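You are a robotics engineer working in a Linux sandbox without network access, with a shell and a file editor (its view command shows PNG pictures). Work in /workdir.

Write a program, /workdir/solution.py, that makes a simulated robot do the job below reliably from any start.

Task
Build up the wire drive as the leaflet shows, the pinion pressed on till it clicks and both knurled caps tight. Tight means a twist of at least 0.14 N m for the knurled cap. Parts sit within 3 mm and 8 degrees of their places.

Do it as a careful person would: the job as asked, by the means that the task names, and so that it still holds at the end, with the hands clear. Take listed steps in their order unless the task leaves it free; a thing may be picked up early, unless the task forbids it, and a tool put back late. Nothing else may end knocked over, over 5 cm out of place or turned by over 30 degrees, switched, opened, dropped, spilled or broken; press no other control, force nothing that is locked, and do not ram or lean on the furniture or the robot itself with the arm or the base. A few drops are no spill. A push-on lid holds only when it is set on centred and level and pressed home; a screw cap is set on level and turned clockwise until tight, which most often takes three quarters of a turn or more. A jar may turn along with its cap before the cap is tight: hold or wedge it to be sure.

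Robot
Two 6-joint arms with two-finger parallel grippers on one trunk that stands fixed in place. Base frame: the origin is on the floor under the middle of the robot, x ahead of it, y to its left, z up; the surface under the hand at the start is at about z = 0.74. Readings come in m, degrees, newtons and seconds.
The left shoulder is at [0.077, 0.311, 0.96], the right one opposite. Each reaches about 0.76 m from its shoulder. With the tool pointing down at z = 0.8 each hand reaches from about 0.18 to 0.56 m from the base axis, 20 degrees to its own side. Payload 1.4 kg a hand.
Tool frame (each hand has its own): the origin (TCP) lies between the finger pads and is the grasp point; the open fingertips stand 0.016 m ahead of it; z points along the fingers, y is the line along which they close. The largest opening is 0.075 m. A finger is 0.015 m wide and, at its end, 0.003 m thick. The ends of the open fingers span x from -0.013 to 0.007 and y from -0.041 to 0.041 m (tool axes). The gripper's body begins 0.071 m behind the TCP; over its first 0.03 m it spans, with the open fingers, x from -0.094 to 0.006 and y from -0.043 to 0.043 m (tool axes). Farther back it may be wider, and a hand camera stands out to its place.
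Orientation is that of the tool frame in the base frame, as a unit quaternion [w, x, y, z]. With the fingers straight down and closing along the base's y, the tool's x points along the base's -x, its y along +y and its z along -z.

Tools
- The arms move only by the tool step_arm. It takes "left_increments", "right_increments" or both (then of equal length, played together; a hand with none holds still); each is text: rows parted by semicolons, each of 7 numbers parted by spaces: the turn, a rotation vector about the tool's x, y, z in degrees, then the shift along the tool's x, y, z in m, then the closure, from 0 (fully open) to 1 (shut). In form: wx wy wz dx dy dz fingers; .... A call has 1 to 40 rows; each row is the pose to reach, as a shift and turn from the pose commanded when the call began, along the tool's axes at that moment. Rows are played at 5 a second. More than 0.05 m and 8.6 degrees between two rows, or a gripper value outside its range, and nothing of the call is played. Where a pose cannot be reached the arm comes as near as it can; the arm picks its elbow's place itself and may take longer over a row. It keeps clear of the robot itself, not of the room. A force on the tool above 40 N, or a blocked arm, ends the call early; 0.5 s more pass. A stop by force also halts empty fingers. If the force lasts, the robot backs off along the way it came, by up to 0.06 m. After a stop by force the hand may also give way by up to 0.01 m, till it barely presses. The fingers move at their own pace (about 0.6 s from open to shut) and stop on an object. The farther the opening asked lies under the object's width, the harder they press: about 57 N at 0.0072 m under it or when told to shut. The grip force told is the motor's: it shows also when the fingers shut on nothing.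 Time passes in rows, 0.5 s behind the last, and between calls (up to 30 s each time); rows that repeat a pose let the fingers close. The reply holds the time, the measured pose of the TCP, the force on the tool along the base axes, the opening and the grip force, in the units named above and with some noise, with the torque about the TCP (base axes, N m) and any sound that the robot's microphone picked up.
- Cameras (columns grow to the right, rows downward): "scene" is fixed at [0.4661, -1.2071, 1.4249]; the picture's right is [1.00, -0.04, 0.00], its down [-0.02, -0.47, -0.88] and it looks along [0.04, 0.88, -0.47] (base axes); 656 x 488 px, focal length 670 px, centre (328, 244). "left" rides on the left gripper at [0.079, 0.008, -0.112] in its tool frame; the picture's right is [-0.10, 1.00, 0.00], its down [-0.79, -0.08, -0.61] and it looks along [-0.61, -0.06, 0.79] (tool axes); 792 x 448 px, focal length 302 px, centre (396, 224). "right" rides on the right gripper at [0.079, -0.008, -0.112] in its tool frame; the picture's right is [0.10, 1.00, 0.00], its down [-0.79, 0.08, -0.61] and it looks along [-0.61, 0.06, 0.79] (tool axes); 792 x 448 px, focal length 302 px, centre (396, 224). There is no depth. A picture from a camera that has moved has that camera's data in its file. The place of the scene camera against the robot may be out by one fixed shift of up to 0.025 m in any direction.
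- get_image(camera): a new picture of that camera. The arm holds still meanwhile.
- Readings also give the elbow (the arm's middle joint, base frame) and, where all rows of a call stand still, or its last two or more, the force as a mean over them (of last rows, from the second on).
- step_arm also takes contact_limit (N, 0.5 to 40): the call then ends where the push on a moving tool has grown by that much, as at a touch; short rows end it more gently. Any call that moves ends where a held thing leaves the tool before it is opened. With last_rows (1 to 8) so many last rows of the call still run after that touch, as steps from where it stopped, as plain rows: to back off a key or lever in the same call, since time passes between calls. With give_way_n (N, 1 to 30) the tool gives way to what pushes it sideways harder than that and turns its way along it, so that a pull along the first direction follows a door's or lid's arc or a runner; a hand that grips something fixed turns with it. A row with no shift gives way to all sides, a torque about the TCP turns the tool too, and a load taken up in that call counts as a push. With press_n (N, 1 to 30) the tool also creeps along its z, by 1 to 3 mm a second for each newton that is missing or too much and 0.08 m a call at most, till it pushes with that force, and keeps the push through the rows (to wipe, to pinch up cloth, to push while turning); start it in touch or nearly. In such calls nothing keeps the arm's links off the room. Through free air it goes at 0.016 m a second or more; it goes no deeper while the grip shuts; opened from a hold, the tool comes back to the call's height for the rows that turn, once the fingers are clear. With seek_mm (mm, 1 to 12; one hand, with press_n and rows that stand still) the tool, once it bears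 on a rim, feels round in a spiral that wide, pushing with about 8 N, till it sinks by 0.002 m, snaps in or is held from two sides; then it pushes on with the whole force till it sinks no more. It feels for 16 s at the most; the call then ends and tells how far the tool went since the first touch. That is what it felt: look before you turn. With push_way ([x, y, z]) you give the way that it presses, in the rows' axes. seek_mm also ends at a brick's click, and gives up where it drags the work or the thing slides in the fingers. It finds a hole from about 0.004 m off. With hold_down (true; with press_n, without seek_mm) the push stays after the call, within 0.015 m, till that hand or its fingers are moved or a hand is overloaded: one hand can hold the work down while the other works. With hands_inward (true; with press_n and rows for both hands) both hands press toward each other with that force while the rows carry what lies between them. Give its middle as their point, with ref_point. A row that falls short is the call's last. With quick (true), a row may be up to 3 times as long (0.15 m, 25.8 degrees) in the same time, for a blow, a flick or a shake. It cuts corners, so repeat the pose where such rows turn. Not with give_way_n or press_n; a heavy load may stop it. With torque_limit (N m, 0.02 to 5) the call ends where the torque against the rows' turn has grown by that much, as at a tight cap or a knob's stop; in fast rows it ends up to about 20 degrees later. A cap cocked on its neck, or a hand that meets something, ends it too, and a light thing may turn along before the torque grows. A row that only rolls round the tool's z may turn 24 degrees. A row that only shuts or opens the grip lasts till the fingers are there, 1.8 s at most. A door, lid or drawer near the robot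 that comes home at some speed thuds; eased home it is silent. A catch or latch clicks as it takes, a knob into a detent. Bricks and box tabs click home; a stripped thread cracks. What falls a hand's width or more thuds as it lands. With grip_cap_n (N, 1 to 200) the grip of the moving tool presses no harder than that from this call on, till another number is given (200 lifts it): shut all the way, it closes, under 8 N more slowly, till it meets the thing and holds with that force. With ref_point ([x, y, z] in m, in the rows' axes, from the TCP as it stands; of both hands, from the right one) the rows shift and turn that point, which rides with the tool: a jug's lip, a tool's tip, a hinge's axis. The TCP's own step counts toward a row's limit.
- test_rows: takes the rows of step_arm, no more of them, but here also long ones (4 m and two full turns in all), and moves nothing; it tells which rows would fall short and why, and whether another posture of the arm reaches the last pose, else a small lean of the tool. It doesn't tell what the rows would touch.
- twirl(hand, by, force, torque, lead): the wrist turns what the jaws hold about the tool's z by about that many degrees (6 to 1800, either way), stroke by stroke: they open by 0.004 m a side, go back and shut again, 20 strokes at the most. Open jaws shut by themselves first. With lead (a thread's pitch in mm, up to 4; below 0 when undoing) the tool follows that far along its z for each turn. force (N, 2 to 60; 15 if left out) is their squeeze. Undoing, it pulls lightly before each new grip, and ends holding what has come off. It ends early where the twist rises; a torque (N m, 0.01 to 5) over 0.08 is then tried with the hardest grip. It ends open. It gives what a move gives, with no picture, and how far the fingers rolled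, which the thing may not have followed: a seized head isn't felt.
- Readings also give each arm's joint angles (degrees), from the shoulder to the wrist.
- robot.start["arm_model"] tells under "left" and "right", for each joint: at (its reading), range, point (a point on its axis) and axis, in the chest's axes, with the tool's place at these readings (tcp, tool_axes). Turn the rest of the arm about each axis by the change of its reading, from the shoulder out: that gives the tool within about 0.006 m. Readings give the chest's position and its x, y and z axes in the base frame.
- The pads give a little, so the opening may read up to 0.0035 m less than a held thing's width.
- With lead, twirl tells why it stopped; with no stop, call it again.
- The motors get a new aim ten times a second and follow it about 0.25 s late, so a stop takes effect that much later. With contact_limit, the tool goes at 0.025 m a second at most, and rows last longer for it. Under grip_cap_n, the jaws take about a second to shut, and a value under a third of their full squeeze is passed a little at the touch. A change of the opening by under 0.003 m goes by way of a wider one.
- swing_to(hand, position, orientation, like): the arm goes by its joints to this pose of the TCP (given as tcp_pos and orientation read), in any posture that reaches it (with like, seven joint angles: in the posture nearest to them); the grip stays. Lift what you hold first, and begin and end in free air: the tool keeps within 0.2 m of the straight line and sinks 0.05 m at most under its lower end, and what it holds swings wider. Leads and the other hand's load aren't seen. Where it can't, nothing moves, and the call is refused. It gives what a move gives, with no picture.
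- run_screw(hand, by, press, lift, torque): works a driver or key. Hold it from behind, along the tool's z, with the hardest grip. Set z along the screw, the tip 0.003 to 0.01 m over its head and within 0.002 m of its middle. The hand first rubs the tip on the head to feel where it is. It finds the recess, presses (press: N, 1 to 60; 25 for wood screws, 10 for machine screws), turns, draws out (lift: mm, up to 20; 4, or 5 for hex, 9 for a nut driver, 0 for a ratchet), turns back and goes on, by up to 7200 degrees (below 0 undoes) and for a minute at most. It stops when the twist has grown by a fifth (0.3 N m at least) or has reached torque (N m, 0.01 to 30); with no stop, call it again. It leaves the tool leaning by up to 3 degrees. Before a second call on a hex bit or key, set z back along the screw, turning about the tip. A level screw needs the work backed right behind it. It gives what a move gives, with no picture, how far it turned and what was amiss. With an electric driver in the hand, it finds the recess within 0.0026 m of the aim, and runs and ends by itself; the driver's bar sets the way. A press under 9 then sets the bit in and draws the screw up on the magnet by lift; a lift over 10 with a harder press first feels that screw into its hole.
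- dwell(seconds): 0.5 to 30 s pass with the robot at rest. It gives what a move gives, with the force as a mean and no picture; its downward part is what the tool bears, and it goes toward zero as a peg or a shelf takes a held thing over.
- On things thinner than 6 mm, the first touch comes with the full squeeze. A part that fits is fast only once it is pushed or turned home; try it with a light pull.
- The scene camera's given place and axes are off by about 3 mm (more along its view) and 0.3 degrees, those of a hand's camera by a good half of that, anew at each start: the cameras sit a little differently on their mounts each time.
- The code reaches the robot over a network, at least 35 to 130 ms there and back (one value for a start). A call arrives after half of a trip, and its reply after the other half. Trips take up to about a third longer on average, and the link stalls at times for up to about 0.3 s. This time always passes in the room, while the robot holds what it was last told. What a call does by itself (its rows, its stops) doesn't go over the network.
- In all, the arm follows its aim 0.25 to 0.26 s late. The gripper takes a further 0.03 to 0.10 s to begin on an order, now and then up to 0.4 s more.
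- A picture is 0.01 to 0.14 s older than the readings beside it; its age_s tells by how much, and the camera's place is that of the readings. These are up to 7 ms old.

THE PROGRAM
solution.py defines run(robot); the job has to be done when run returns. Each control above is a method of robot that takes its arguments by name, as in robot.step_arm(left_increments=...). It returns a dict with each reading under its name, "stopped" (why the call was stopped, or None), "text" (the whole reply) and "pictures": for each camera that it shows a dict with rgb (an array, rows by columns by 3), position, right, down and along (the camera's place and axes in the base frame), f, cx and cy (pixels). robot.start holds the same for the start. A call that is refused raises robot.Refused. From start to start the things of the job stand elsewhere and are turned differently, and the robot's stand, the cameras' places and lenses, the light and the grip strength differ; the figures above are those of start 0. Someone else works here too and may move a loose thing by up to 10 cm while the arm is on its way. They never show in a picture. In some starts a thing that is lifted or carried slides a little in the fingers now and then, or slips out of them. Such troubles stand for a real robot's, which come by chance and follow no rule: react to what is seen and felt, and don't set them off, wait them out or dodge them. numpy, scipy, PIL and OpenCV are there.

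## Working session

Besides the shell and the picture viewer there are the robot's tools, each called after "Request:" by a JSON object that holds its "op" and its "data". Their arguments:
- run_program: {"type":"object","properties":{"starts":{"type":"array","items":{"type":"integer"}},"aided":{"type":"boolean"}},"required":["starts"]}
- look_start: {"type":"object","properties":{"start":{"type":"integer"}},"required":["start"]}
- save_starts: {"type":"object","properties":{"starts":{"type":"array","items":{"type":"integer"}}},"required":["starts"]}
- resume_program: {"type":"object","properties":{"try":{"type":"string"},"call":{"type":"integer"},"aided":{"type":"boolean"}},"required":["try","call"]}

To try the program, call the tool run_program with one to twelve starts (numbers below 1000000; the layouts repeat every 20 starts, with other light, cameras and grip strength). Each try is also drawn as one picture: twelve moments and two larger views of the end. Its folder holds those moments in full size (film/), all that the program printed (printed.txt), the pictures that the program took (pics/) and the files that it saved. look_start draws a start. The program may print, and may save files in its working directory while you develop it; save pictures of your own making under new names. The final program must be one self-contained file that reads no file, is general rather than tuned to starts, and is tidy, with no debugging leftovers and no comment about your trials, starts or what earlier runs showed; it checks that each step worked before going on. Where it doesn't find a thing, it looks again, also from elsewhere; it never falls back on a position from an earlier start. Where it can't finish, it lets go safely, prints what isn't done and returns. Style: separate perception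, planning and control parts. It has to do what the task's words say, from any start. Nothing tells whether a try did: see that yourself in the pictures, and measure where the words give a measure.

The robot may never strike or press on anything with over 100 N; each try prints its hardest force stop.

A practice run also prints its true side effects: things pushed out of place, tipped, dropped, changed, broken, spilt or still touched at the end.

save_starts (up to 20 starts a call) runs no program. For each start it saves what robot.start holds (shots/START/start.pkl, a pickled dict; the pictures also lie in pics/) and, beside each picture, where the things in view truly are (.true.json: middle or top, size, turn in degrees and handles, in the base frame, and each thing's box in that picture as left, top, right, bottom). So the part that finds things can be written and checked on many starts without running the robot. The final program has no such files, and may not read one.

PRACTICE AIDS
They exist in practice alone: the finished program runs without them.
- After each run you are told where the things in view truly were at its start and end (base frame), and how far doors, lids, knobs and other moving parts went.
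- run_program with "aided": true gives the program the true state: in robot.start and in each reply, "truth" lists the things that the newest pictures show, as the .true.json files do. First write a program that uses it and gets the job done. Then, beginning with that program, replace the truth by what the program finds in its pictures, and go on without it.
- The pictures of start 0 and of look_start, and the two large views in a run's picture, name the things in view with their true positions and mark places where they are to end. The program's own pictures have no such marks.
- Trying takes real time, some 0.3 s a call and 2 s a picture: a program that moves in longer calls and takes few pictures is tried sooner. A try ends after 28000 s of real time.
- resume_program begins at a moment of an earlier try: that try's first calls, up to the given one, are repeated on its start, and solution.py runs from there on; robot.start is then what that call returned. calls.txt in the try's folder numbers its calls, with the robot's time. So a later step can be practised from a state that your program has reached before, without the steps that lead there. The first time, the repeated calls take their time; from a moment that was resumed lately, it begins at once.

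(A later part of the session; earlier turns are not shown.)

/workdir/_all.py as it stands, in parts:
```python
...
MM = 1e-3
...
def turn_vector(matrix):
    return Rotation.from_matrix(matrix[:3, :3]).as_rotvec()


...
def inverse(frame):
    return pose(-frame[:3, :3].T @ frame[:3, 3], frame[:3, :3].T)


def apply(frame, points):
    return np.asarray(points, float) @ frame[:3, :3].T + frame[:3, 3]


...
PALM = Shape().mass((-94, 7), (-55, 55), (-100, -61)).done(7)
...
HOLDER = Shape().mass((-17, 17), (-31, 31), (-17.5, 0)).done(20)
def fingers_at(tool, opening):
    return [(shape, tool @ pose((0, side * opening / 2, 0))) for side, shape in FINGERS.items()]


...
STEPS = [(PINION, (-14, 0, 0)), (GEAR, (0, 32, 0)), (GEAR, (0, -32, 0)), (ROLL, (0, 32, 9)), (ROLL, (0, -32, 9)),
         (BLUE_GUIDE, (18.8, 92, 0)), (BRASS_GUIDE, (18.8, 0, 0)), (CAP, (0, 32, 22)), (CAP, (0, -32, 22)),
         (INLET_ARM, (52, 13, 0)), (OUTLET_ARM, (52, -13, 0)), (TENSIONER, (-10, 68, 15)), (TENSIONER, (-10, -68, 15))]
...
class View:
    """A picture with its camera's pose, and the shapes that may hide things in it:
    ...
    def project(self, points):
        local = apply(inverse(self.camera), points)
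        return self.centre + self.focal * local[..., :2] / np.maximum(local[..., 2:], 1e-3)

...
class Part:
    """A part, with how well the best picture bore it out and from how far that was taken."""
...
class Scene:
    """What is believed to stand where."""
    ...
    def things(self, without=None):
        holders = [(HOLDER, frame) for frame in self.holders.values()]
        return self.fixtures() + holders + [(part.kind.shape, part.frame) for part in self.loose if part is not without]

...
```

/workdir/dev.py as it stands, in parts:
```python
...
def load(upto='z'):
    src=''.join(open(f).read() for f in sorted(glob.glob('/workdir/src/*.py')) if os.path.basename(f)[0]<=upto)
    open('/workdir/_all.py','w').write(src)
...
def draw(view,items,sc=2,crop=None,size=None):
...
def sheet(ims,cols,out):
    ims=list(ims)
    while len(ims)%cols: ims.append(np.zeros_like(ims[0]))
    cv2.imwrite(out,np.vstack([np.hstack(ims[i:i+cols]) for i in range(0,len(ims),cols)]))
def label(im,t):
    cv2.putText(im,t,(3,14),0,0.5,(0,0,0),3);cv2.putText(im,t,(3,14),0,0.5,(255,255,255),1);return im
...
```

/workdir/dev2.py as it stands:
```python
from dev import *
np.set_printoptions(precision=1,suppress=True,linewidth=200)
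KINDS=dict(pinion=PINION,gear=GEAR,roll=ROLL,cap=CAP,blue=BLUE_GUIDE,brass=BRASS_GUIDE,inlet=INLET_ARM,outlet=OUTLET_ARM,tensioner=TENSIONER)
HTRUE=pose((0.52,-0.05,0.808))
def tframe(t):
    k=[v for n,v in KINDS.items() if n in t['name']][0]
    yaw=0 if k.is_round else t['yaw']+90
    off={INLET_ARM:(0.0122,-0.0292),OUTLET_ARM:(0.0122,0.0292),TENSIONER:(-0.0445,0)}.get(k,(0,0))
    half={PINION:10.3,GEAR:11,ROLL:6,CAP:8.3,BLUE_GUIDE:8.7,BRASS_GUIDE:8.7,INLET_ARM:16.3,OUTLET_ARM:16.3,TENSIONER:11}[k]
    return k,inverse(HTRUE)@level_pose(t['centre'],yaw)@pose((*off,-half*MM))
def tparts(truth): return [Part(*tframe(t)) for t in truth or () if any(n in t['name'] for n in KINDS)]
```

Request:
{"op": "run_program", "data": {"starts": [0,6], "aided": true}}

```text
start 0: the program ran to its end; ended at 294 s after 146 calls; force stops 0; side effects: drive in guide is still touched; picture: runs/014_start0/film.png
truly, at the start (base frame, m): brass wire guide middle [0.49, -0.235, 0.766], turned -90.0 degrees; blue wire guide middle [0.49, -0.295, 0.766], turned -90.0 degrees; drive gear middle [0.429, 0.21, 0.751], turned -58.0 degrees; feed roll middle [0.441, 0.043, 0.746], turned -86.0 degrees; inlet pressure arm middle [0.632, -0.236, 0.756], turned -100.0 degrees; tensioner middle [0.452, -0.426, 0.751], turned 146.0 degrees; drive gear middle [0.525, 0.18, 0.751], turned -112.0 degrees; feed roll middle [0.592, 0.178, 0.746], turned -76.0 degrees; outlet pressure arm middle [0.625, -0.413, 0.756], turned -111.0 degrees; tensioner middle [0.556, -0.295, 0.751], turned 156.0 degrees; motor pinion middle [0.438, 0.101, 0.75], turned -95.0 degrees; knurled cap middle [0.47, 0.285, 0.748], turned -114.0 degrees; knurled cap middle [0.658, 0.375, 0.748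], turned -64.0 degrees
truly, at the end (base frame, m): brass wire guide middle [0.49, -0.235, 0.766], turned -90.0 degrees; blue wire guide middle [0.539, 0.041, 0.819], turned -90.0 degrees; drive gear middle [0.52, -0.019, 0.819], turned -78.0 degrees; feed roll middle [0.519, -0.082, 0.823], turned -95.0 degrees; inlet pressure arm middle [0.632, -0.236, 0.756], turned -100.0 degrees; tensioner middle [0.452, -0.426, 0.751], turned 146.0 degrees; drive gear middle [0.52, -0.082, 0.819], turned -139.0 degrees; feed roll middle [0.52, -0.018, 0.823], turned -116.0 degrees; outlet pressure arm middle [0.625, -0.413, 0.756], turned -111.0 degrees; tensioner middle [0.556, -0.295, 0.751], turned 156.0 degrees; motor pinion middle [0.506, -0.05, 0.819], turned -115.0 degrees; knurled cap middle [0.47, 0.285, 0.748], turned -114.0 degrees; knurled cap middle [0.658, 0.375, 0.748], turned -64.0 degrees; leaflet middle [0.797, 0.052, 0.873], turned -71.0 degrees
^^^^^^^^^^^^^^^^^^^^^^^^^^^^^^^^^^^^^^^^^^^^^^^^^^^^^^^^^^^^^^^
  File "solution.py", line 1348, in carry
    return self.line(*(frame @ inverse(self.held) for frame in frames), **options)
           ~~~~~~~~~^^^^^^^^^^^^^^^^^^^^^^^^^^^^^^^^^^^^^^^^^^^^^^^^^^^^^^^^^^^^^^
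  File "solution.py", line 1339, in line
    raise Trouble("a pose is out of reach")
<run_path>.Trouble: a pose is out of reach

start 6: the program ran to its end; ended at 309 s after 154 calls; force stops 0; side effects: drive in guide is still touched; picture: runs/014_start6/film.png
truly, at the start (base frame, m): brass wire guide middle [0.49, -0.235, 0.766], turned -90.0 degrees; blue wire guide middle [0.49, -0.295, 0.766], turned -90.0 degrees; drive gear middle [0.415, 0.218, 0.751], turned -70.0 degrees; feed roll middle [0.436, 0.075, 0.746], turned -88.0 degrees; inlet pressure arm middle [0.701, -0.213, 0.756], turned -90.0 degrees; tensioner middle [0.466, -0.391, 0.751], turned -171.0 degrees; drive gear middle [0.448, 0.291, 0.751], turned -74.0 degrees; feed roll middle [0.651, 0.186, 0.746], turned -76.0 degrees; outlet pressure arm middle [0.579, -0.265, 0.756], turned -65.0 degrees; tensioner middle [0.573, -0.41, 0.751], turned 165.0 degrees; motor pinion middle [0.468, 0.142, 0.75], turned -129.0 degrees; knurled cap middle [0.582, 0.213, 0.748], turned -128.0 degrees; knurled cap middle [0.568, 0.312, 0.748], turned -103.0 degrees
truly, at the end (base frame, m): brass wire guide middle [0.49, -0.235, 0.766], turned -90.0 degrees; blue wire guide middle [0.539, 0.042, 0.82], turned -91.0 degrees; drive gear middle [0.52, -0.082, 0.819], turned -100.0 degrees; feed roll middle [0.52, -0.018, 0.823], turned -98.0 degrees; inlet pressure arm middle [0.701, -0.213, 0.756], turned -90.0 degrees; tensioner middle [0.466, -0.391, 0.751], turned -171.0 degrees; drive gear middle [0.52, -0.018, 0.819], turned -105.0 degrees; feed roll middle [0.52, -0.083, 0.823], turned -105.0 degrees; outlet pressure arm middle [0.579, -0.265, 0.756], turned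 -65.0 degrees; tensioner middle [0.573, -0.41, 0.751], turned 165.0 degrees; motor pinion middle [0.506, -0.05, 0.819], turned -149.0 degrees; knurled cap middle [0.619, 0.267, 0.748], turned -138.0 degrees; knurled cap middle [0.568, 0.312, 0.748], turned -103.0 degrees; leaflet middle [0.854, -0.182, 0.873], turned -84.0 degrees
^^^^^^^^^^^^^^^^^^^^^^^^^^^^^^^^^^^^^^^^^^^^^^^^^^^^^^^^^^^^^^^
  File "solution.py", line 1348, in carry
    return self.line(*(frame @ inverse(self.held) for frame in frames), **options)
           ~~~~~~~~~^^^^^^^^^^^^^^^^^^^^^^^^^^^^^^^^^^^^^^^^^^^^^^^^^^^^^^^^^^^^^^
  File "solution.py", line 1339, in line
    raise Trouble("a pose is out of reach")
<run_path>.Trouble: a pose is out of reach
```

```bash
cd /workdir; cut -c1-210 runs/014_start0/log.txt | head -150; tail -60 runs/014_start0/log.txt | cut -c1-210
```

```text
fingers 0.95 [0.3 -0.2 1.6|0.0 0.0 -0.0]
fingers 0.93 [-0.2 -0.6 -1.3|0.0 0.0 -0.0]
    r rows 14  miss [-1.7  0.4  0.2] F [-0.8 -0.8 -0.1] T [0. 0. 1.] gap 75.0 
  housing 0.76 266 [4.2 -10.8 0.4|-0.7 -1.4 -0.0]
  pic 1 call 2 t=4 cpu=4
    r rows 9  miss [ 1.4 -1.1  0.6] F [-0.8  0.5  1. ] T [-2.  0.  1.] gap 75.0 
  housing 0.81 496 [-3.6 4.2 2.8|0.3 -0.1 -0.4]
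  pic 2 call 4 t=10 cpu=5
    r rows 9  miss [1.6 0.9 0.7] F [-3.3 -1.2 -2.2] T [-1. -2. -4.] gap 75.0 
  housing 0.81 376 [2.5 -3.7 -1.4|-0.1 -0.6 -0.1]
  pic 3 call 6 t=13 cpu=5
    r rows 14  miss [-0.7  0.7 -2.6] F [3.1 0.2 0.6] T [1. 3. 0.] gap 75.0 
  housing 0.80 492 [0.1 -3.3 -2.5|-0.4 0.3 -0.3]
  pic 4 call 8 t=17 cpu=6
    r rows 9  miss [ 2.   0.9 -1.7] F [1.7 0.1 0.4] T [-3. -2.  1.] gap 75.0 
  housing 0.73 338 [-0.9 -0.4 -3.1|-0.4 0.3 0.0]
  pic 5 call 10 t=20 cpu=7
    r rows 10  miss [-2.8 -0.2  1.1] F [-1.7  0.2  0.3] T [2. 0. 1.] gap 75.0 
  housing 0.82 377 [0.6 -0.1 -1.9|-0.3 0.0 -0.1]
  pic 6 call 12 t=24 cpu=7
  new pinion 0.60 [-82.6 152.1 -68. ] 0 []
  new feed roll 0.58 [-80.6  93.3 -68. ] 0 []
  new blue wire guide 0.48 [ -31.9 -244.5  -50.5] 180 []
  new tensioner 0.47 [  51.4 -203.7  -68. ] -113 []
  new inlet pressure arm 0.45 [ 113.  -333.1  -68. ] 157 []
  new brass wire guide 0.30 [ -32.2 -185.2  -50.5] -23 []
  new drive gear 0.70 [-92.1 266.5 -68. ] 0 []
  new knurled cap 0.69 [-51.4 341.8 -68. ] 0 []
  new drive gear 0.61 [  4.2 234.  -68. ] 0 []
  new outlet pressure arm 0.35 [ 117.6 -214.3  -68. ] -169 []
  new feed roll 0.30 [ 72.1 232.1 -68. ] 0 []
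  new inlet pressure arm 0.69 [ 118.3 -217.6  -68. ] -10 ['outlet pressure arm']
  new blue wire guide 0.51 [ -31.  -245.4  -50.5] -175 ['blue wire guide']
  new tensioner 0.46 [ -45.6 -339.6  -68. ] -123 []
  gone inlet pressure arm [ 113.  -333.1  -68. ]
  new outlet pressure arm 0.71 [ 127.3 -340.   -68. ] -21 []
    r rows 14  miss [ 1.8 -1.8 -2.7] F [0.2 0.1 0.6] T [-2. -4.  0.] gap 75.0 
    l rows 16  miss [-1.7  0.6  1.4] F [-0.9  1.  -0.9] T [-1.  2. -2.] gap 75.2 
  housing 0.78 198 [13.0 -14.9 -5.5|1.8 -1.7 -4.6]
  pic 7 call 15 t=53 cpu=29
    l rows 9  miss [ 2.1  0.6 -0.3] F [ 1.3 -0.6  1.2] T [ 3.  1. -1.] gap 75.2 
  housing 0.80 422 [1.8 -1.9 2.9|0.1 -0.3 0.4]
  pic 8 call 17 t=56 cpu=30
    l rows 10  miss [ 1.6 -1.   1.7] F [-4.8  1.6 -1. ] T [ 1. -2.  2.] gap 75.2 
  housing 0.85 267 [2.1 2.9 -1.7|0.5 -0.5 -0.1]
  pic 9 call 19 t=59 cpu=31
    l rows 14  miss [-0.3 -1.  -1.9] F [ 0.4 -0.5 -0.3] T [-3.  6. -1.] gap 75.2 
  housing 0.83 344 [-3.5 4.6 -5.7|0.7 0.4 0.4]
  pic 10 call 21 t=64 cpu=31
    l rows 9  miss [ 0.9  0.1 -1. ] F [ 2.7 -0.6  0.3] T [-3. -4.  0.] gap 75.2 
  housing 0.75 368 [-4.1 -2.2 -5.0|0.3 0.7 -0.1]
  pic 11 call 23 t=67 cpu=32
    l rows 11  miss [-2.2  0.4  1.3] F [-2.5 -0.8 -0.2] T [2. 1. 2.] gap 75.2 
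  housing 0.79 341 [-1.2 -0.1 -5.0|0.6 0.3 0.3]
  pic 12 call 25 t=70 cpu=33
  new knurled cap 0.80 [133.  426.4 -68. ] 0 []
have pinion 0.71 [-82.1 155.3 -68. ] 0 TRUE [ 0.1 -4.3 -0.3] yaw -5 tilt 0
have feed roll 0.75 [-79.9  95.1 -68. ] 0 TRUE [ 0.9 -2.1 -0. ] yaw 4 tilt 0
have tensioner 0.63 [  54.  -204.5  -68. ] -114 TRUE [ 0.1  0.2 -0. ] yaw -114 tilt 0
have brass wire guide 0.30 [ -32.2 -185.2  -50.5] -23 TRUE [ 2.2  0.2 -0.2] yaw 0 tilt 0
have drive gear 0.70 [-94.3 259.6 -68. ] 0 TRUE [ 3.3  0.4 -0. ] yaw 32 tilt 0
have knurled cap 0.84 [-53.5 334.6 -68. ] 0 TRUE [ 3.5  0.4 -0.3] yaw -24 tilt 0
have drive gear 0.66 [  2.2 232.2 -68. ] -3 TRUE [ 2.8 -2.2 -0. ] yaw -22 tilt 0
have feed roll 0.69 [ 70.6 225.9 -68. ] 0 TRUE [ 1.4  2.1 -0. ] yaw 14 tilt 0
have inlet pressure arm 0.69 [ 118.1 -217.2  -68. ] -10 TRUE [ 0.9  0.3 -0.3] yaw -10 tilt 0
have blue wire guide 0.51 [ -29.9 -244.9  -50.5] -1 TRUE [-0.1 -0.1 -0.2] yaw 0 tilt 0
have tensioner 0.46 [ -45.6 -339.6  -68. ] -123 TRUE [ 2.5  0.5 -0. ] yaw -124 tilt 0
have outlet pressure arm 0.71 [ 127.3 -340.   -68. ] -21 TRUE [-0.5 -0.1 -0.3] yaw -21 tilt 0
have knurled cap 0.84 [132.5 426.6 -68. ] 0 TRUE [ 5.5 -1.6 -0.3] yaw 26 tilt 0
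STEP pinion right hold 0 0 20 yaws 50 30 cost 4 call 25 t=70 cpu=52
    l rows 14  miss [ 2.   0.2 -2.5] F [2.2 1.1 1.2] T [-1.  1.  1.] gap 75.2 
    r rows 27  miss [ 0.6 -1.  -1.2] F [0.6 0.4 0.2] T [-1.  1.  5.] gap 34.2 
  housing 0.89 216 [3.9 0.0 1.7|0.2 0.4 -0.2]
  pic 13 call 28 t=100 cpu=53
  locate 0.71 89 [0.1 0.1 0.3|0.0 0.2 0.0] TRUE [-1.7 -1.1 -0.6] yaw -5 tilt 0
    r rows 3  miss [-0.2 -1.6 -0.1] F [-1.9 -1.3  0.5] T [-5.  3. -1.] gap 34.2 
  housing 0.91 198 [1.5 0.3 -0.6|0.2 0.5 -0.1]
  pic 14 call 30 t=104 cpu=56
  locate 0.68 91 [-0.7 0.1 0.1|0.0 0.1 -0.0] TRUE [-1.  -1.1 -0.4] yaw -5 tilt 0
    r rows 7 {'contact_limit': 15} miss [ 0.5 -0.  -0.7] F [ 0.6  1.1 -0.4] T [-3.  0. -2.] gap 34.2 
  at grip [0.4 -0.0 -0.7|-0.0 -0.2 -0.2]
    r rows 1  miss [ 1.3  0.2 -0.1] F [1.  1.3 1.7] T [ 2.  3. -2.] gap 16.9 
  housing 0.90 153 [0.9 0.3 -0.6|0.2 0.5 -0.0]
  pic 15 call 33 t=108 cpu=56
  held 0.67 0.69 63 [0.5 0.4 0.8|-0.2 -0.0 0.0] [0.7 0.4 0.7|-0.7 -0.1 0.7]  TRUE [ 0.4 -0.7  0.5] yaw -5 tilt 1
    r rows 3 {'contact_limit': 25} miss [ 0.4 -0.3 -5.2] F [ 2.4  2.1 -0.4] T [ 0. -4.  3.] gap 16.9 
    r rows 13  miss [-0.7 -0.3  1.2] F [-2.4 -0.8 -0.7] T [ 2.  1. -3.] gap 16.9 
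  housing 0.81 558 [-1.4 1.9 -0.3|-0.0 0.2 0.0]
  pic 16 call 36 t=113 cpu=57
  held 0.83 0.83 63 [-0.1 -0.1 0.1|-0.2 0.0 0.0] [-0.4 -0.4 0.4|-0.6 -0.0 0.7]  TRUE [-0.4  0.2  0. ] yaw -24 tilt 1
    r rows 5  miss [ 0.6 -0.4  0.2] F [-0.4  0.3  0.2] T [-2.  2.  2.] gap 16.9 
  housing 0.80 551 [-1.5 1.7 -0.4|-0.0 0.2 0.1]
  pic 17 call 38 t=115 cpu=58
  held 0.85 0.85 63 [-0.1 -0.1 0.1|-0.1 -0.0 0.0] [-0.3 -0.2 0.3|-0.3 -0.0 0.4]  TRUE [-0.6 -0.6  0.1] yaw -25 tilt 1
  aligned [1.1 -0.4 18.6|-0.0 -0.3 -0.1]
    r rows 5 {'contact_limit': 14} miss [ 1.  -0.8 -0.7] F [ 1.5 -0.1 -0.2] T [-4.  1.  0.] gap 16.9 
  housing 0.78 542 [-0.5 0.5 -0.1|0.1 0.2 -0.1]
  pic 18 call 40 t=118 cpu=59
  held 0.83 0.82 63 [-0.0 -0.0 0.0|-0.1 -0.1 0.0] [-0.2 -0.1 0.1|-0.3 -0.1 0.3]  TRUE [ 0.1 -0.2  0.2] yaw -25 tilt 1
  entered [-0.1 0.2 7.5|-0.1 -0.4 -0.0]
    r rows 6 {'contact_limit': 30} miss [ 0.3 -0.5  1.4] F [-2.4 -0.5  5.5] T [-6.  7. -2.] gap 16.9 heard: snap
  down [0.4 -0.5 -0.6|-0.1 -0.3 -0.1]
    r rows 1  miss [ 0.4 -0.3  0.5] F [-2.1 -1.1  0.6] T [0. 2. 0.] gap 16.9 
    r rows 1  miss [0.3 1.4 0.1] F [-2.4 -0.4 -0.9] T [2. 2. 3.] gap 34.3 
    r rows 6  miss [ 0.5  0.5 -3.7] F [ 0.4 -0.2 -1.4] T [ 3.  0. -2.] gap 34.3 
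  housing 0.75 592 [-0.0 -0.2 1.0|0.0 0.1 -0.1]
  pic 19 call 45 t=124 cpu=59
  inspect 0.79 0.80 66 [0.3 0.1 0.2|0.1 0.1 0.0] [0.2 0.1 0.2|0.1 0.4 -0.3] TRUE [-0.   0.   0.7] yaw -25 tilt 0
STEP drive gear left hold 0 0 25 yaws -20 -40 cost 5 call 45 t=124 cpu=61
    r rows 21  miss [-0.9  0.5 -1.6] F [ 1.5 -0.1  0.4] T [-1.  0.  0.] gap 34.3 
    l rows 15  miss [-0.3  0.8 -0.4] F [0.4 0.2 0.4] T [ 4. -3. -4.] gap 34.4 
  housing 0.74 155 [-0.9 -2.0 0.7|-0.1 0.2 0.0]
  pic 20 call 48 t=135 cpu=61
  locate 0.85 136 [0.1 -0.0 0.2|-0.0 0.2 -0.1] TRUE [ 0.9  2.8 -0.2] yaw 32 tilt 0
    l rows 3  miss [-1.8  0.7  0.4] F [-0.4  1.2  1.3] T [-1.  4.  0.] gap 34.4 
  housing 0.74 121 [-0.0 -0.9 0.5|-0.1 0.3 -0.1]
  pic 21 call 50 t=138 cpu=63
  locate 0.85 140 [0.6 -0.0 0.2|-0.0 0.1 0.0] TRUE [ 0.3  2.8 -0.2] yaw 32 tilt 0
    l rows 7 {'contact_limit': 15} miss [-0.6  0.5  0.2] F [-0.9  0.3  1.3] T [2. 0. 1.] gap 34.4 
  at grip [-0.6 0.4 0.2|-0.0 0.2 0.2]
    l rows 1  miss [-0.  -0.7  0.5] F [ 0.6 -1.6  3.4] T [1. 3. 0.] gap 17.0 
  housing 0.69 116 [0.3 -1.2 0.5|-0.0 0.4 -0.1]
  pic 22 call 53 t=142 cpu=64
  held 0.82 0.83 111 [0.2 -0.3 0.5|-0.3 0.2 0.1] [0.1 -0.3 0.5|-0.6 0.7 1.0]  TRUE [0.1 2.4 0.1] yaw 32 tilt 0
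    l rows 3 {'contact_limit': 25} miss [-0.1 -0.4 -2.4] F [-1.2  0.6 -1.2] T [-1. -1.  1.] gap 17.0 
    l rows 16  miss [-0.8  1.   2.4] F [-0.1  0.9  0.2] T [3. 3. 2.] gap 17.0 
  housing 0.79 423 [2.9 0.9 1.6|-0.3 0.8 0.4]
  pic 23 call 56 t=148 cpu=65
  held 0.86 0.86 109 [-0.1 0.1 0.1|-0.0 0.1 0.0] [-0.3 0.3 0.3|-0.0 0.1 0.1]  TRUE [-0.1 -0.4  0.1] yaw 12 tilt 1
    l rows 5  miss [-0.2  0.5 -1. ] F [ 1.4 -1.5 -0.3] T [ 1.  0. -1.] gap 17.0 
  housing 0.80 437 [1.4 0.1 1.0|-0.2 0.7 0.3]
  pic 24 call 58 t=150 cpu=66
  held 0.86 0.86 109 [-0.0 0.0 -0.0|0.0 0.1 0.0] [-0.1 0.1 0.0|0.1 0.3 0.1]  TRUE [ 0.1 -0.4 -0.5] yaw 13 tilt 0
  aligned [0.4 0.4 32.5|0.4 -0.2 0.3]
    l rows 5 {'contact_limit': 14} miss [ 0.3  0.7 -0.4] F [-1.1 -0.2  0. ] T [1. 0. 3.] gap 17.0 
  housing 0.82 445 [0.7 0.0 0.5|-0.2 0.6 0.3]
  pic 25 call 60 t=152 cpu=66
  held 0.86 0.86 109 [-0.0 -0.0 -0.0|-0.0 0.0 0.0] [-0.0 -0.0 -0.0|-0.0 0.1 0.1]  TRUE [ 0.6 -0.6 -0.4] yaw 13 tilt 0
  entered [0.4 0.6 24.4|0.1 0.0 0.1]
    l rows 9 {'contact_limit': 15} miss [-0.3  0.1  1.6] F [ 0.5 -0.3  1.7] T [1. 3. 3.] gap 17.0 
  down [-0.4 -0.0 0.2|-0.2 0.2 0.0]
    l rows 1  miss [ 0.1 -0.2  0. ] F [-3.8  3.3 -0.5] T [2. 1. 1.] gap 17.0 
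    l rows 1  miss [ 0.4 -0.4 -1.5] F [ 2.1 -2.5  0.6] T [ 5.  4. -1.] gap 34.2 
    l rows 6  miss [ 2.  -1.5 -1.7] F [ 3.7 -3.3  0. ] T [ 1. -2.  0.] gap 34.1 
  housing 0.77 525 [0.3 -0.5 1.3|-0.2 0.5 0.3]
  pic 26 call 65 t=159 cpu=67
  inspect 0.78 0.78 62 [0.1 0.1 0.2|-0.0 0.0 -0.0] [-0.1 0.3 0.4|0.1 0.2 0.0] TRUE [ 0.  0. -0.] yaw 12 tilt 0
STEP drive gear left hold 0 0 35 yaws -13 -40 cost 7 call 65 t=159 cpu=68
    l rows 13  miss [ 0.6  0.1 -0.8] F [ 2.4 -0.2 -0.2] T [ 2.  5. -1.] gap 34.1 
  housing 0.79 336 [1.6 -1.6 -0.9|0.1 0.3 0.3]
    r rows 6  miss [ 0.3 -0.1  1.2] F [-2.  -2.7 -1.2] T [-1. -1.  2.] gap 51.6 
  housing 0.74 422 [-0.6 0.8 0.6|0.0 -0.1 0.1]
  pic 51 call 132 t=266 cpu=97
  inspect 0.90 0.91 164 [-1.0 -0.5 -0.5|0.0 0.0 -0.0] [-1.2 -0.2 -0.9|0.3 0.4 -0.0] TRUE [-1.  0. -0.] yaw -5 tilt 0
STEP blue wire guide right hold 0 0 35 yaws -1 0 cost 9 call 132 t=266 cpu=97
    r rows 22  miss [ 0.5 -1.2  3.2] F [-0.2  0.5  1.3] T [ 1.  5. -3.] gap 35.7 
  housing 0.79 268 [0.5 0.2 -1.5|-0.3 -0.1 -0.4]
  pic 52 call 134 t=273 cpu=98
  new brass wire guide 0.31 [ -34.  -187.2  -50.5] 66 ['brass wire guide']
  locate 0.91 45 [-1.5 -0.6 0.3|-0.0 -0.0 0.2] TRUE [ 1.3  0.5 -0.5] yaw 0 tilt 0
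    r rows 4  miss [-1.  -1.  -0.8] F [0.2 0.3 1.5] T [-5.  2.  5.] gap 35.7 
  housing 0.72 275 [1.2 -0.1 -0.9|-0.3 -0.1 -0.4]
  pic 53 call 136 t=279 cpu=102
  locate 0.88 45 [0.2 -0.3 0.2|-0.0 0.0 -0.3] TRUE [ 1.1  0.8 -0.4] yaw 0 tilt 0
    r rows 6 {'contact_limit': 15} miss [-0.9  0.  -1. ] F [-3.3  0.8  0.3] T [-3.  1.  2.] gap 35.7 
  at grip [-0.9 0.0 -0.9|-0.1 0.4 0.2]
    r rows 1  miss [-0.3  0.4 -1. ] F [-0.4 -0.3  1.5] T [ 0.  3. -2.] gap 19.3 
  housing 0.71 275 [0.7 0.5 -0.9|-0.4 0.0 -0.3]
  pic 54 call 139 t=282 cpu=103
  held 0.96 0.97 25 [-0.0 0.2 0.0|0.2 0.0 -0.1] [-0.3 0.2 0.1|0.8 0.8 -0.8]  TRUE [ 0.4 -0.4  0. ] yaw 0 tilt 1
    r rows 4 {'contact_limit': 25} miss [ 0.1  0.6 -2.6] F [ 0.2 -0.3 -1.8] T [-3. -2.  0.] gap 19.3 
    r rows 19  miss [-1.   0.9  2.4] F [1.2 0.5 1.3] T [-1. -1.  1.] gap 19.3 
  housing 0.79 416 [0.3 -1.6 -0.6|-0.1 0.3 -0.5]
  pic 55 call 142 t=289 cpu=104
  held 0.88 0.89 50 [0.2 0.2 0.0|0.2 -0.2 -0.1] [0.3 0.2 0.1|0.8 -1.9 -0.6]  TRUE [ 0.4 -0.6 -0.2] yaw 1 tilt 1
    r rows 5  miss [0.8 0.4 0.5] F [1.1 1.6 0.8] T [-3.  2.  1.] gap 19.3 
  housing 0.81 411 [0.0 -1.3 -0.9|-0.1 0.3 -0.5]
  pic 56 call 144 t=292 cpu=105
  held 0.89 0.90 50 [0.1 -0.0 -0.0|0.2 -0.2 -0.0] [0.1 -0.0 0.1|0.4 -2.2 -0.1]  TRUE [-0.6 -0.2 -0.3] yaw 0 tilt 1
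  aligned [0.3 0.2 11.6|0.3 -0.3 -0.0]
    r rows 6 {'contact_limit': 14} miss [ 0.7 -0.1  0.7] F [-0.1 -0.8  0.2] T [-3.  4.  3.] gap 19.3 
  housing 0.79 359 [-0.1 -0.9 -0.8|-0.0 0.3 -0.5]
  pic 57 call 146 t=294 cpu=106
  held 0.67 0.79 50 [-0.0 -0.0 -0.0|0.1 0.0 -0.1] [2.9 -0.0 1.3|0.3 -18.5 -0.2] SLID TRUE [-2.7 -0.7 -1.6] yaw 0 tilt 1
  entered [2.9 -0.3 3.9|0.6 -19.0 -0.3]
TROUBLE blue wire guide a pose is out of reach
Traceback (most recent call last):
  File "solution.py", line 1711, in run
    try: return _run(Spy(robot))
                ~~~~^^^^^^^^^^^^
  File "solution.py", line 1676, in run
    job.do_step(kind, pose(np.array(position) * MM))
    ~~~~~~~~~~~^^^^^^^^^^^^^^^^^^^^^^^^^^^^^^^^^^^^^
  File "solution.py", line 1664, in do_step
    return self.attempt(kind, seat)
           ~~~~~~~~~~~~^^^^^^^^^^^^
  File "solution.py", line 1659, in attempt
    self.fitter.fit(self.rig.hands[move.side], move.target)
    ~~~~~~~~~~~~~~~^^^^^^^^^^^^^^^^^^^^^^^^^^^^^^^^^^^^^^^^
  File "solution.py", line 1602, in fit
    hand.carry(low @ level_pose((0, 0, 0), 3 * kind.swing), pace=3 * MM, contact_limit=15)
    ~~~~~~~~~~^^^^^^^^^^^^^^^^^^^^^^^^^^^^^^^^^^^^^^^^^^^^^^^^^^^^^^^^^^^^^^^^^^^^^^^^^^^^
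  File "solution.py", line 1348, in carry
    return self.line(*(frame @ inverse(self.held) for frame in frames), **options)
           ~~~~~~~~~^^^^^^^^^^^^^^^^^^^^^^^^^^^^^^^^^^^^^^^^^^^^^^^^^^^^^^^^^^^^^^
  File "solution.py", line 1339, in line
    raise Trouble("a pose is out of reach")
<run_path>.Trouble: a pose is out of reach

END call 146 t=294 cpu=106
```

```bash
cd /workdir; cat > kv.py <<'E'
"""kv.py run n n n ... [-o overlay] [-f full] [-c x,y,z crop at point] : contact sheet of kept pictures"""
from dev2 import *
import _all
_all.log=lambda *a:None;_all.mm=lambda v:np.round(np.asarray(v)*1e3,1);_all.mmd=lambda a,b:'';_all.keep=lambda *a:None;_all.truly=lambda *a:'';_all.clock=lambda:''
mm=_all.mm
def mmd(a,b):
    s=np.r_[b[:3,3]-a[:3,3],turn_vector(b@inverse(a))];return '[%.1f %.1f %.1f|%.1f %.1f %.1f]'%(*s[:3]*1e3,*np.degrees(s[3:]))
KN={k.name:k for k,_ in STEPS}
def kload(run,n):
    d=pickle.load(open(glob.glob(f'/workdir/runs/{run}')[0]+f'/k{int(n):03d}.pkl','rb'))
    d['picture']['rgb']=cv2.imdecode(d['picture']['rgb'],cv2.IMREAD_COLOR);return d
def kscene(d):
    S=Scene();S.loose=[Part(KN[n],f,s) for n,f,s in d['loose']];S.fitted=[Part(KN[n],f) for n,f in d['fitted']];S.holders={KN[n]:f for n,f in d['holders'].items()};return S
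def kview(d,things=()):
    T=d['tool'];return View(d['picture'],T@d['mount'],[(s,f,1.2*MM) for s,f in fingers_at(T,d['gap'])+[(PALM,T)]+list(things)])
if __name__=='__main__':
    a=sys.argv[1:];over='-o' in a;full='-f' in a;at=[np.array(eval(x[2:]))*MM for x in a if x.startswith('-c')];sc=([int(x[2:]) for x in a if x.startswith('-s')]+[3])[0]
    a=[x for x in a if x[0]!='-'];ims=[];run=None
    for x in a:
        if '_' in x: run=x;continue
        d=kload(run,x);v=kview(d)
        items=[]
        if over:
            items=[t for t in kscene(d).things() if t[0] is not HOLDER]
            if d['load']: items.append((KN[d['load']].shape,d['tool']@d['held']))
        if full: im=draw(v,items,1)
        else:
            im=draw(v,items,sc);c=v.project(at[0] if at else apply(d['tool'],[0,0,0.018]));cx,cy=int((792-c[0])*sc),int((448-c[1])*sc)
            im=np.pad(im,((240,240),(320,320),(0,0)));cx=np.clip(cx,0,792*sc);cy=np.clip(cy,0,448*sc);im=im[cy+30:cy+450,cx+40:cx+600].copy()
        ims.append(label(im,f'{run} {x}'))
    sheet(ims,min(2 if full else 3,len(ims)),'/workdir/v/a.png')
E
export OMP_NUM_THREADS=1 OPENBLAS_NUM_THREADS=1; python kv.py 014_start0 1 2 3 4 5 6 52 53 54 -c-30,-205,-40 -s5; grep -E "STEP|TROUB|new|gone|have|held|locate|inspect|entered" runs/014_start6/log.txt | cut -c1-170 | head -120
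```

```text
  new outlet pressure arm 0.70 [  59.4 -183.4  -68. ] 24 []
  new tensioner 0.60 [  65.8 -317.4  -68. ] -105 []
  new pinion 0.59 [-52.4 194.3 -68. ] 0 []
  new blue wire guide 0.52 [ -29.3 -245.6  -50.5] -175 []
  new feed roll 0.52 [-85.7 125.5 -68. ] 0 []
  new brass wire guide 0.27 [ -29.4 -185.2  -50.5] 163 []
  new tensioner 0.25 [ -60.1 -297.9  -68. ] -81 []
  new feed roll 0.39 [131.4 239.5 -68. ] 0 []
  new inlet pressure arm 0.28 [ 183.6 -146.1  -68. ] 115 []
  new inlet pressure arm 0.65 [ 193.5 -190.9  -68. ] 1 ['inlet pressure arm']
  gone outlet pressure arm [  57.7 -184.6  -68. ]
  new outlet pressure arm 0.30 [  56.8 -251.6  -68. ] -170 []
  new knurled cap 0.85 [ 61.2 264.1 -68. ] 0 []
  new knurled cap 0.83 [ 46.3 362.6 -68. ] 0 []
  new drive gear 0.63 [-105.8  269.3  -68. ] 0 []
  new drive gear 0.63 [-72.5 342.4 -68. ] 0 []
have tensioner 0.63 [  64.2 -316.5  -68. ] -105 TRUE [ 0.3 -0.5 -0. ] yaw -105 tilt 0
have pinion 0.68 [-51.8 196.7 -68. ] 0 TRUE [-0.2 -4.7 -0.3] yaw -39 tilt 0
have blue wire guide 0.53 [ -29.8 -244.4  -50.5] 0 TRUE [-0.2 -0.6 -0.2] yaw 0 tilt 0
have feed roll 0.64 [-85.2 124.9 -68. ] 0 TRUE [ 1.2  0.1 -0. ] yaw 2 tilt 0
have brass wire guide 0.27 [ -29.4 -185.2  -50.5] -17 TRUE [-0.6  0.2 -0.2] yaw 0 tilt 0
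have tensioner 0.47 [ -61.8 -297.8  -68. ] -81 TRUE [ 0.8  0.8 -0. ] yaw -81 tilt 0
have feed roll 0.54 [129.9 235.  -68. ] 0 TRUE [ 1.1  1.  -0. ] yaw 14 tilt 0
have inlet pressure arm 0.65 [ 193.5 -190.9  -68. ] 1 TRUE [-0.3 -1.3 -0.3] yaw 0 tilt 0
have outlet pressure arm 0.30 [  56.8 -251.6  -68. ] -170 TRUE [ 0.9 68.2 -0.3] yaw 25 tilt 0
have knurled cap 0.87 [ 60.8 265.7 -68. ] 0 TRUE [ 1.2 -2.7 -0.3] yaw -38 tilt 0
have knurled cap 0.85 [ 46.3 363.6 -68. ] 0 TRUE [ 1.7 -1.6 -0.3] yaw -13 tilt 0
have drive gear 0.67 [-106.   268.4  -68. ] 0 TRUE [ 1.  -0.4 -0. ] yaw 20 tilt 0
have drive gear 0.75 [-72.7 341.6 -68. ] 0 TRUE [ 0.7 -0.6 -0. ] yaw 16 tilt 0
STEP pinion left hold 0 0 25 yaws -20 -40 cost 5 call 25 t=79 cpu=60
  locate 0.74 86 [0.4 -0.2 0.4|-0.0 0.0 -0.0] TRUE [ 0.1  0.4 -0.7] yaw -39 tilt 0
  locate 0.76 91 [0.2 0.3 0.1|-0.1 0.0 0.0] TRUE [-0.1  0.2 -0.4] yaw -39 tilt 0
  held 0.81 0.81 63 [0.5 -0.2 0.4|-0.0 0.0 0.0] [1.0 -0.5 -0.0|-0.1 -0.0 0.1]  TRUE [ 0.8 -2.1 -0.8] yaw -39 tilt 0
  held 0.74 0.73 61 [-0.1 0.0 0.0|0.0 0.0 0.0] [-0.2 0.1 0.1|0.1 0.1 -0.0]  TRUE [-0.  -0.3 -0.7] yaw -58 tilt 1
  held 0.83 0.84 62 [0.0 0.0 0.0|-0.0 -0.0 -0.0] [0.0 0.0 0.0|-0.1 -0.1 -0.0]  TRUE [ 0.3 -0.7 -0.3] yaw -59 tilt 1
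  held 0.77 0.77 62 [-0.0 0.1 0.0|0.1 -0.0 -0.0] [-0.2 0.2 0.2|0.2 -0.0 -0.2]  TRUE [ 0.1 -0.3  0.2] yaw -59 tilt 0
  held 0.81 0.81 62 [-0.0 -0.0 0.0|-0.0 -0.0 0.0] [0.0 -0.0 0.0|-0.1 -0.0 0.1]  TRUE [ 0.7 -0.7 -0.3] yaw -59 tilt 1
  held 0.83 0.83 62 [0.0 0.0 0.0|-0.0 -0.0 -0.0] [0.0 0.0 0.0|-0.0 -0.1 -0.0]  TRUE [ 0.  -0.2 -0.5] yaw -59 tilt 0
  entered [-0.0 0.2 10.2|-0.0 0.1 -0.1]
  inspect 0.77 0.75 66 [-0.0 0.1 0.5|0.0 -0.2 0.0] [-0.2 0.3 0.8|-0.1 -0.5 0.1] TRUE [-0.   0.   0.7] yaw -59 tilt 0
STEP drive gear left hold 0 0 25 yaws 0 -30 cost 5 call 48 t=127 cpu=69
  locate 0.83 139 [0.0 0.0 0.2|0.2 0.0 0.0] TRUE [-0.9 -0.9 -0.2] yaw 16 tilt 0
  locate 0.82 139 [0.5 -1.0 0.5|0.2 -0.1 -0.0] TRUE [-1.4  0.1 -0.5] yaw 16 tilt 0
  held 0.85 0.87 111 [0.6 0.2 0.1|0.2 -0.2 -0.1] [1.0 0.3 -0.1|0.5 -0.5 -0.7]  TRUE [ 0.3 -1.3 -0.3] yaw 16 tilt 0
  held 0.87 0.87 109 [-0.0 -0.1 -0.0|0.1 -0.0 -0.0] [-0.0 -0.1 -0.1|0.1 -0.1 -0.2]  TRUE [ 0.3 -0.5 -0. ] yaw -14 tilt 0
  held 0.86 0.86 110 [0.1 -0.0 -0.0|0.0 -0.0 -0.0] [0.1 -0.0 -0.1|0.0 -0.0 -0.1]  TRUE [ 0.1  0.1 -0. ] yaw -14 tilt 1
  held 0.87 0.87 110 [-0.0 0.0 0.0|0.0 -0.0 -0.0] [-0.1 0.0 0.1|0.0 0.0 -0.0]  TRUE [ 0.7  0.1 -0.2] yaw -14 tilt 0
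  held 0.85 0.86 110 [0.1 -0.0 -0.0|-0.0 -0.0 -0.0] [0.1 -0.1 -0.1|-0.0 -0.0 -0.0]  TRUE [ 0.5 -0.2  0.3] yaw -14 tilt 0
  entered [-0.5 0.2 25.7|0.1 0.1 0.0]
  inspect 0.90 0.90 70 [-0.1 0.0 0.2|0.1 -0.1 0.0] [-0.1 0.1 0.3|0.2 -0.1 -0.1] TRUE [ 0.  0. -0.] yaw -14 tilt 0
STEP drive gear right hold 0 0 35 yaws 60 30 cost 7 call 69 t=159 cpu=76
  locate 0.75 134 [0.8 1.2 2.2|0.1 0.0 0.5] TRUE [-1.2 -2.2 -2.2] yaw 20 tilt 0
  locate 0.74 135 [-0.9 1.3 2.6|0.1 0.0 -0.0] TRUE [-0.3 -3.5 -2.6] yaw 20 tilt 0
  held 0.73 0.74 107 [-0.1 -0.1 0.4|0.2 0.0 -0.1] [-0.5 -0.7 0.7|0.5 0.2 -0.4]  TRUE [-1.5 -2.  -3.1] yaw 20 tilt 0
  held 0.81 0.82 108 [-0.6 -0.2 0.2|0.2 0.1 -0.1] [-1.0 -0.5 0.4|0.2 0.1 -0.3]  TRUE [-0.4 -1.2  0.6] yaw -10 tilt 1
  held 0.81 0.82 110 [-0.3 -0.2 0.2|-0.0 0.0 0.0] [-0.6 -0.5 0.3|-0.2 0.1 0.1]  TRUE [-0.8 -0.3 -0.1] yaw -10 tilt 1
  held 0.78 0.78 110 [-0.1 -0.1 0.1|-0.0 -0.1 0.0] [-0.2 -0.2 0.2|-0.1 -0.2 0.2]  TRUE [-0.3 -0.   0.6] yaw -9 tilt 0
  entered [-0.7 0.0 24.4|0.2 -0.3 0.1]
  inspect 0.82 0.82 67 [-0.1 0.3 0.1|-0.0 0.1 0.0] [-0.1 0.3 0.1|-0.0 0.2 0.0] TRUE [ 0.  0. -0.] yaw -10 tilt 0
STEP feed roll right hold 0 0 20 yaws 50 40 cost 4 call 89 t=200 cpu=87
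  locate 0.78 214 [0.0 0.0 1.1|0.2 -0.1 0.2] TRUE [ 0.   0.5 -1.1] yaw 2 tilt 0
  locate 0.78 219 [0.5 -0.4 1.0|0.2 -0.0 0.0] TRUE [-0.5  0.9 -1. ] yaw 2 tilt 0
  held 0.75 0.75 199 [-0.2 -0.4 -0.3|-0.0 -0.1 0.0] [-0.3 -0.5 -0.3|-0.1 -0.1 0.2]  TRUE [ 1.3  0.  -0.7] yaw 2 tilt 0
  held 0.79 0.79 200 [-0.0 -0.0 0.1|0.1 -0.1 0.0] [0.0 -0.0 0.1|0.0 -0.2 0.1]  TRUE [ 0.2  0.5 -0.2] yaw -8 tilt 1
  held 0.79 0.79 200 [0.0 0.0 -0.0|-0.0 -0.1 0.0] [0.1 0.0 -0.0|-0.0 -0.1 0.1]  TRUE [-0.3 -0.   0. ] yaw -8 tilt 0
  held 0.80 0.80 200 [0.0 0.0 -0.0|-0.0 -0.0 0.0] [0.1 0.1 -0.1|0.0 -0.1 0.0]  TRUE [ 0.   0.4 -0.6] yaw -8 tilt 0
  held 0.82 0.82 200 [0.0 -0.0 -0.0|-0.0 -0.0 0.0] [0.0 -0.0 -0.0|-0.0 -0.0 0.1]  TRUE [-0.5  0.4 -0.2] yaw -8 tilt 0
  entered [0.5 0.6 11.2|0.3 -0.1 0.1]
  held 0.81 0.81 200 [0.0 0.0 -0.0|-0.0 -0.0 0.0] [0.1 0.1 -0.1|0.0 -0.1 0.0]  TRUE [-0.4 -0.2  0.3] yaw -8 tilt 0
  held 0.82 0.82 200 [0.0 0.0 -0.0|0.0 -0.0 -0.0] [-0.0 0.0 -0.0|0.0 0.0 -0.0]  TRUE [-0.3  0.2 -0.4] yaw -8 tilt 0
  entered [-0.7 -0.2 6.4|-0.1 -0.4 0.1]
  inspect 0.85 0.85 148 [-0.3 0.3 0.3|0.2 0.0 -0.0] [-0.3 0.3 0.3|0.3 0.1 -0.0] TRUE [ 0.  0. -0.] yaw -8 tilt 0
STEP feed roll left hold 0 0 35 yaws -10 -40 cost 7 call 115 t=238 cpu=99
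  new knurled cap 0.64 [ 97.4 315.6 -68. ] 0 []
  locate 0.66 203 [0.0 0.0 -0.8|0.1 -0.1 -0.4] TRUE [0.9 0.3 0.8] yaw 14 tilt 0
  locate 0.68 201 [0.4 1.2 -1.4|0.1 -0.1 0.0] TRUE [ 0.5 -0.9  1.4] yaw 14 tilt 0
  held 0.73 0.74 180 [0.7 -0.0 0.4|0.1 0.2 -0.0] [1.6 -0.2 0.1|0.0 -0.0 -0.0]  TRUE [ 1.3 -1.   1.6] yaw 14 tilt 0
  held 0.71 0.72 180 [0.1 0.0 -0.0|0.0 -0.1 -0.0] [0.2 0.0 -0.0|0.0 -0.4 -0.3]  TRUE [ 0.2 -0.7 -0.2] yaw -15 tilt 0
  held 0.70 0.70 179 [-0.0 -0.0 -0.1|0.0 0.2 0.0] [-0.0 -0.1 -0.1|0.0 0.3 0.2]  TRUE [ 0.2 -0.3 -0.5] yaw -15 tilt 0
  held 0.71 0.71 176 [0.1 -0.0 0.0|-0.1 -0.1 -0.0] [0.1 -0.1 -0.0|-0.1 -0.2 -0.0]  TRUE [ 0.5 -0.2 -1.5] yaw -15 tilt 0
  entered [-0.5 0.2 7.5|0.1 0.4 0.1]
  inspect 0.84 0.83 120 [0.1 -0.3 0.5|-0.2 -0.3 0.0] [0.3 -0.5 0.3|-0.3 -0.5 -0.0] TRUE [ 0. -1. -0.] yaw -15 tilt 0
STEP blue wire guide right hold 0 0 35 yaws 0 0 cost 9 call 135 t=274 cpu=106
  gone outlet pressure arm [  56.8 -251.6  -68. ]
  new outlet pressure arm 0.23 [  76.8 -233.3  -68. ] -94 []
  locate 0.93 40 [0.8 0.2 0.1|-0.1 -0.0 0.9] TRUE [-1.  -0.8 -0.3] yaw 0 tilt 0
  locate 0.90 45 [0.2 -0.8 -0.1|0.0 0.0 -0.1] TRUE [-1.2  0.  -0.1] yaw 0 tilt 0
  held 0.91 0.94 29 [0.0 0.2 -0.2|0.0 -0.0 -0.0] [0.6 0.2 -0.3|0.2 -1.1 -0.2]  TRUE [1.2 0.9 1.5] yaw 0 tilt 0
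  held 0.87 0.89 54 [0.2 -0.0 -0.1|0.0 -0.2 0.0] [0.4 -0.0 -0.1|0.1 -1.5 -0.4]  TRUE [-1.1 -0.4  0.2] yaw 0 tilt 0
  held 0.92 0.94 54 [0.2 0.0 -0.1|-0.1 -0.2 0.0] [0.5 0.0 -0.1|-0.2 -1.4 0.0]  TRUE [-0.6 -0.6  0.5] yaw -1 tilt 0
  held 0.89 0.91 54 [0.2 0.0 -0.1|0.0 -0.2 -0.0] [0.5 0.0 -0.1|-0.0 -2.1 0.0]  TRUE [-1.4 -0.   0.7] yaw -1 tilt 0
  held 0.91 0.90 54 [-0.0 0.0 -0.1|-0.0 -0.0 0.0] [-0.0 0.0 -0.0|-0.0 -0.1 0.1]  TRUE [-1.  -0.9  0.6] yaw -1 tilt 0
  held 0.68 0.81 54 [-0.0 -0.0 0.0|-0.1 0.0 -0.0] [3.1 -0.0 0.6|-0.2 -14.3 0.2] SLID TRUE [-4.1 -0.   0.1] yaw -1 tilt 0
  entered [4.3 0.0 3.2|0.3 -14.9 -0.1]
TROUBLE blue wire guide a pose is out of reach
    return self.line(*(frame @ inverse(self.held) for frame in frames), **options)
```

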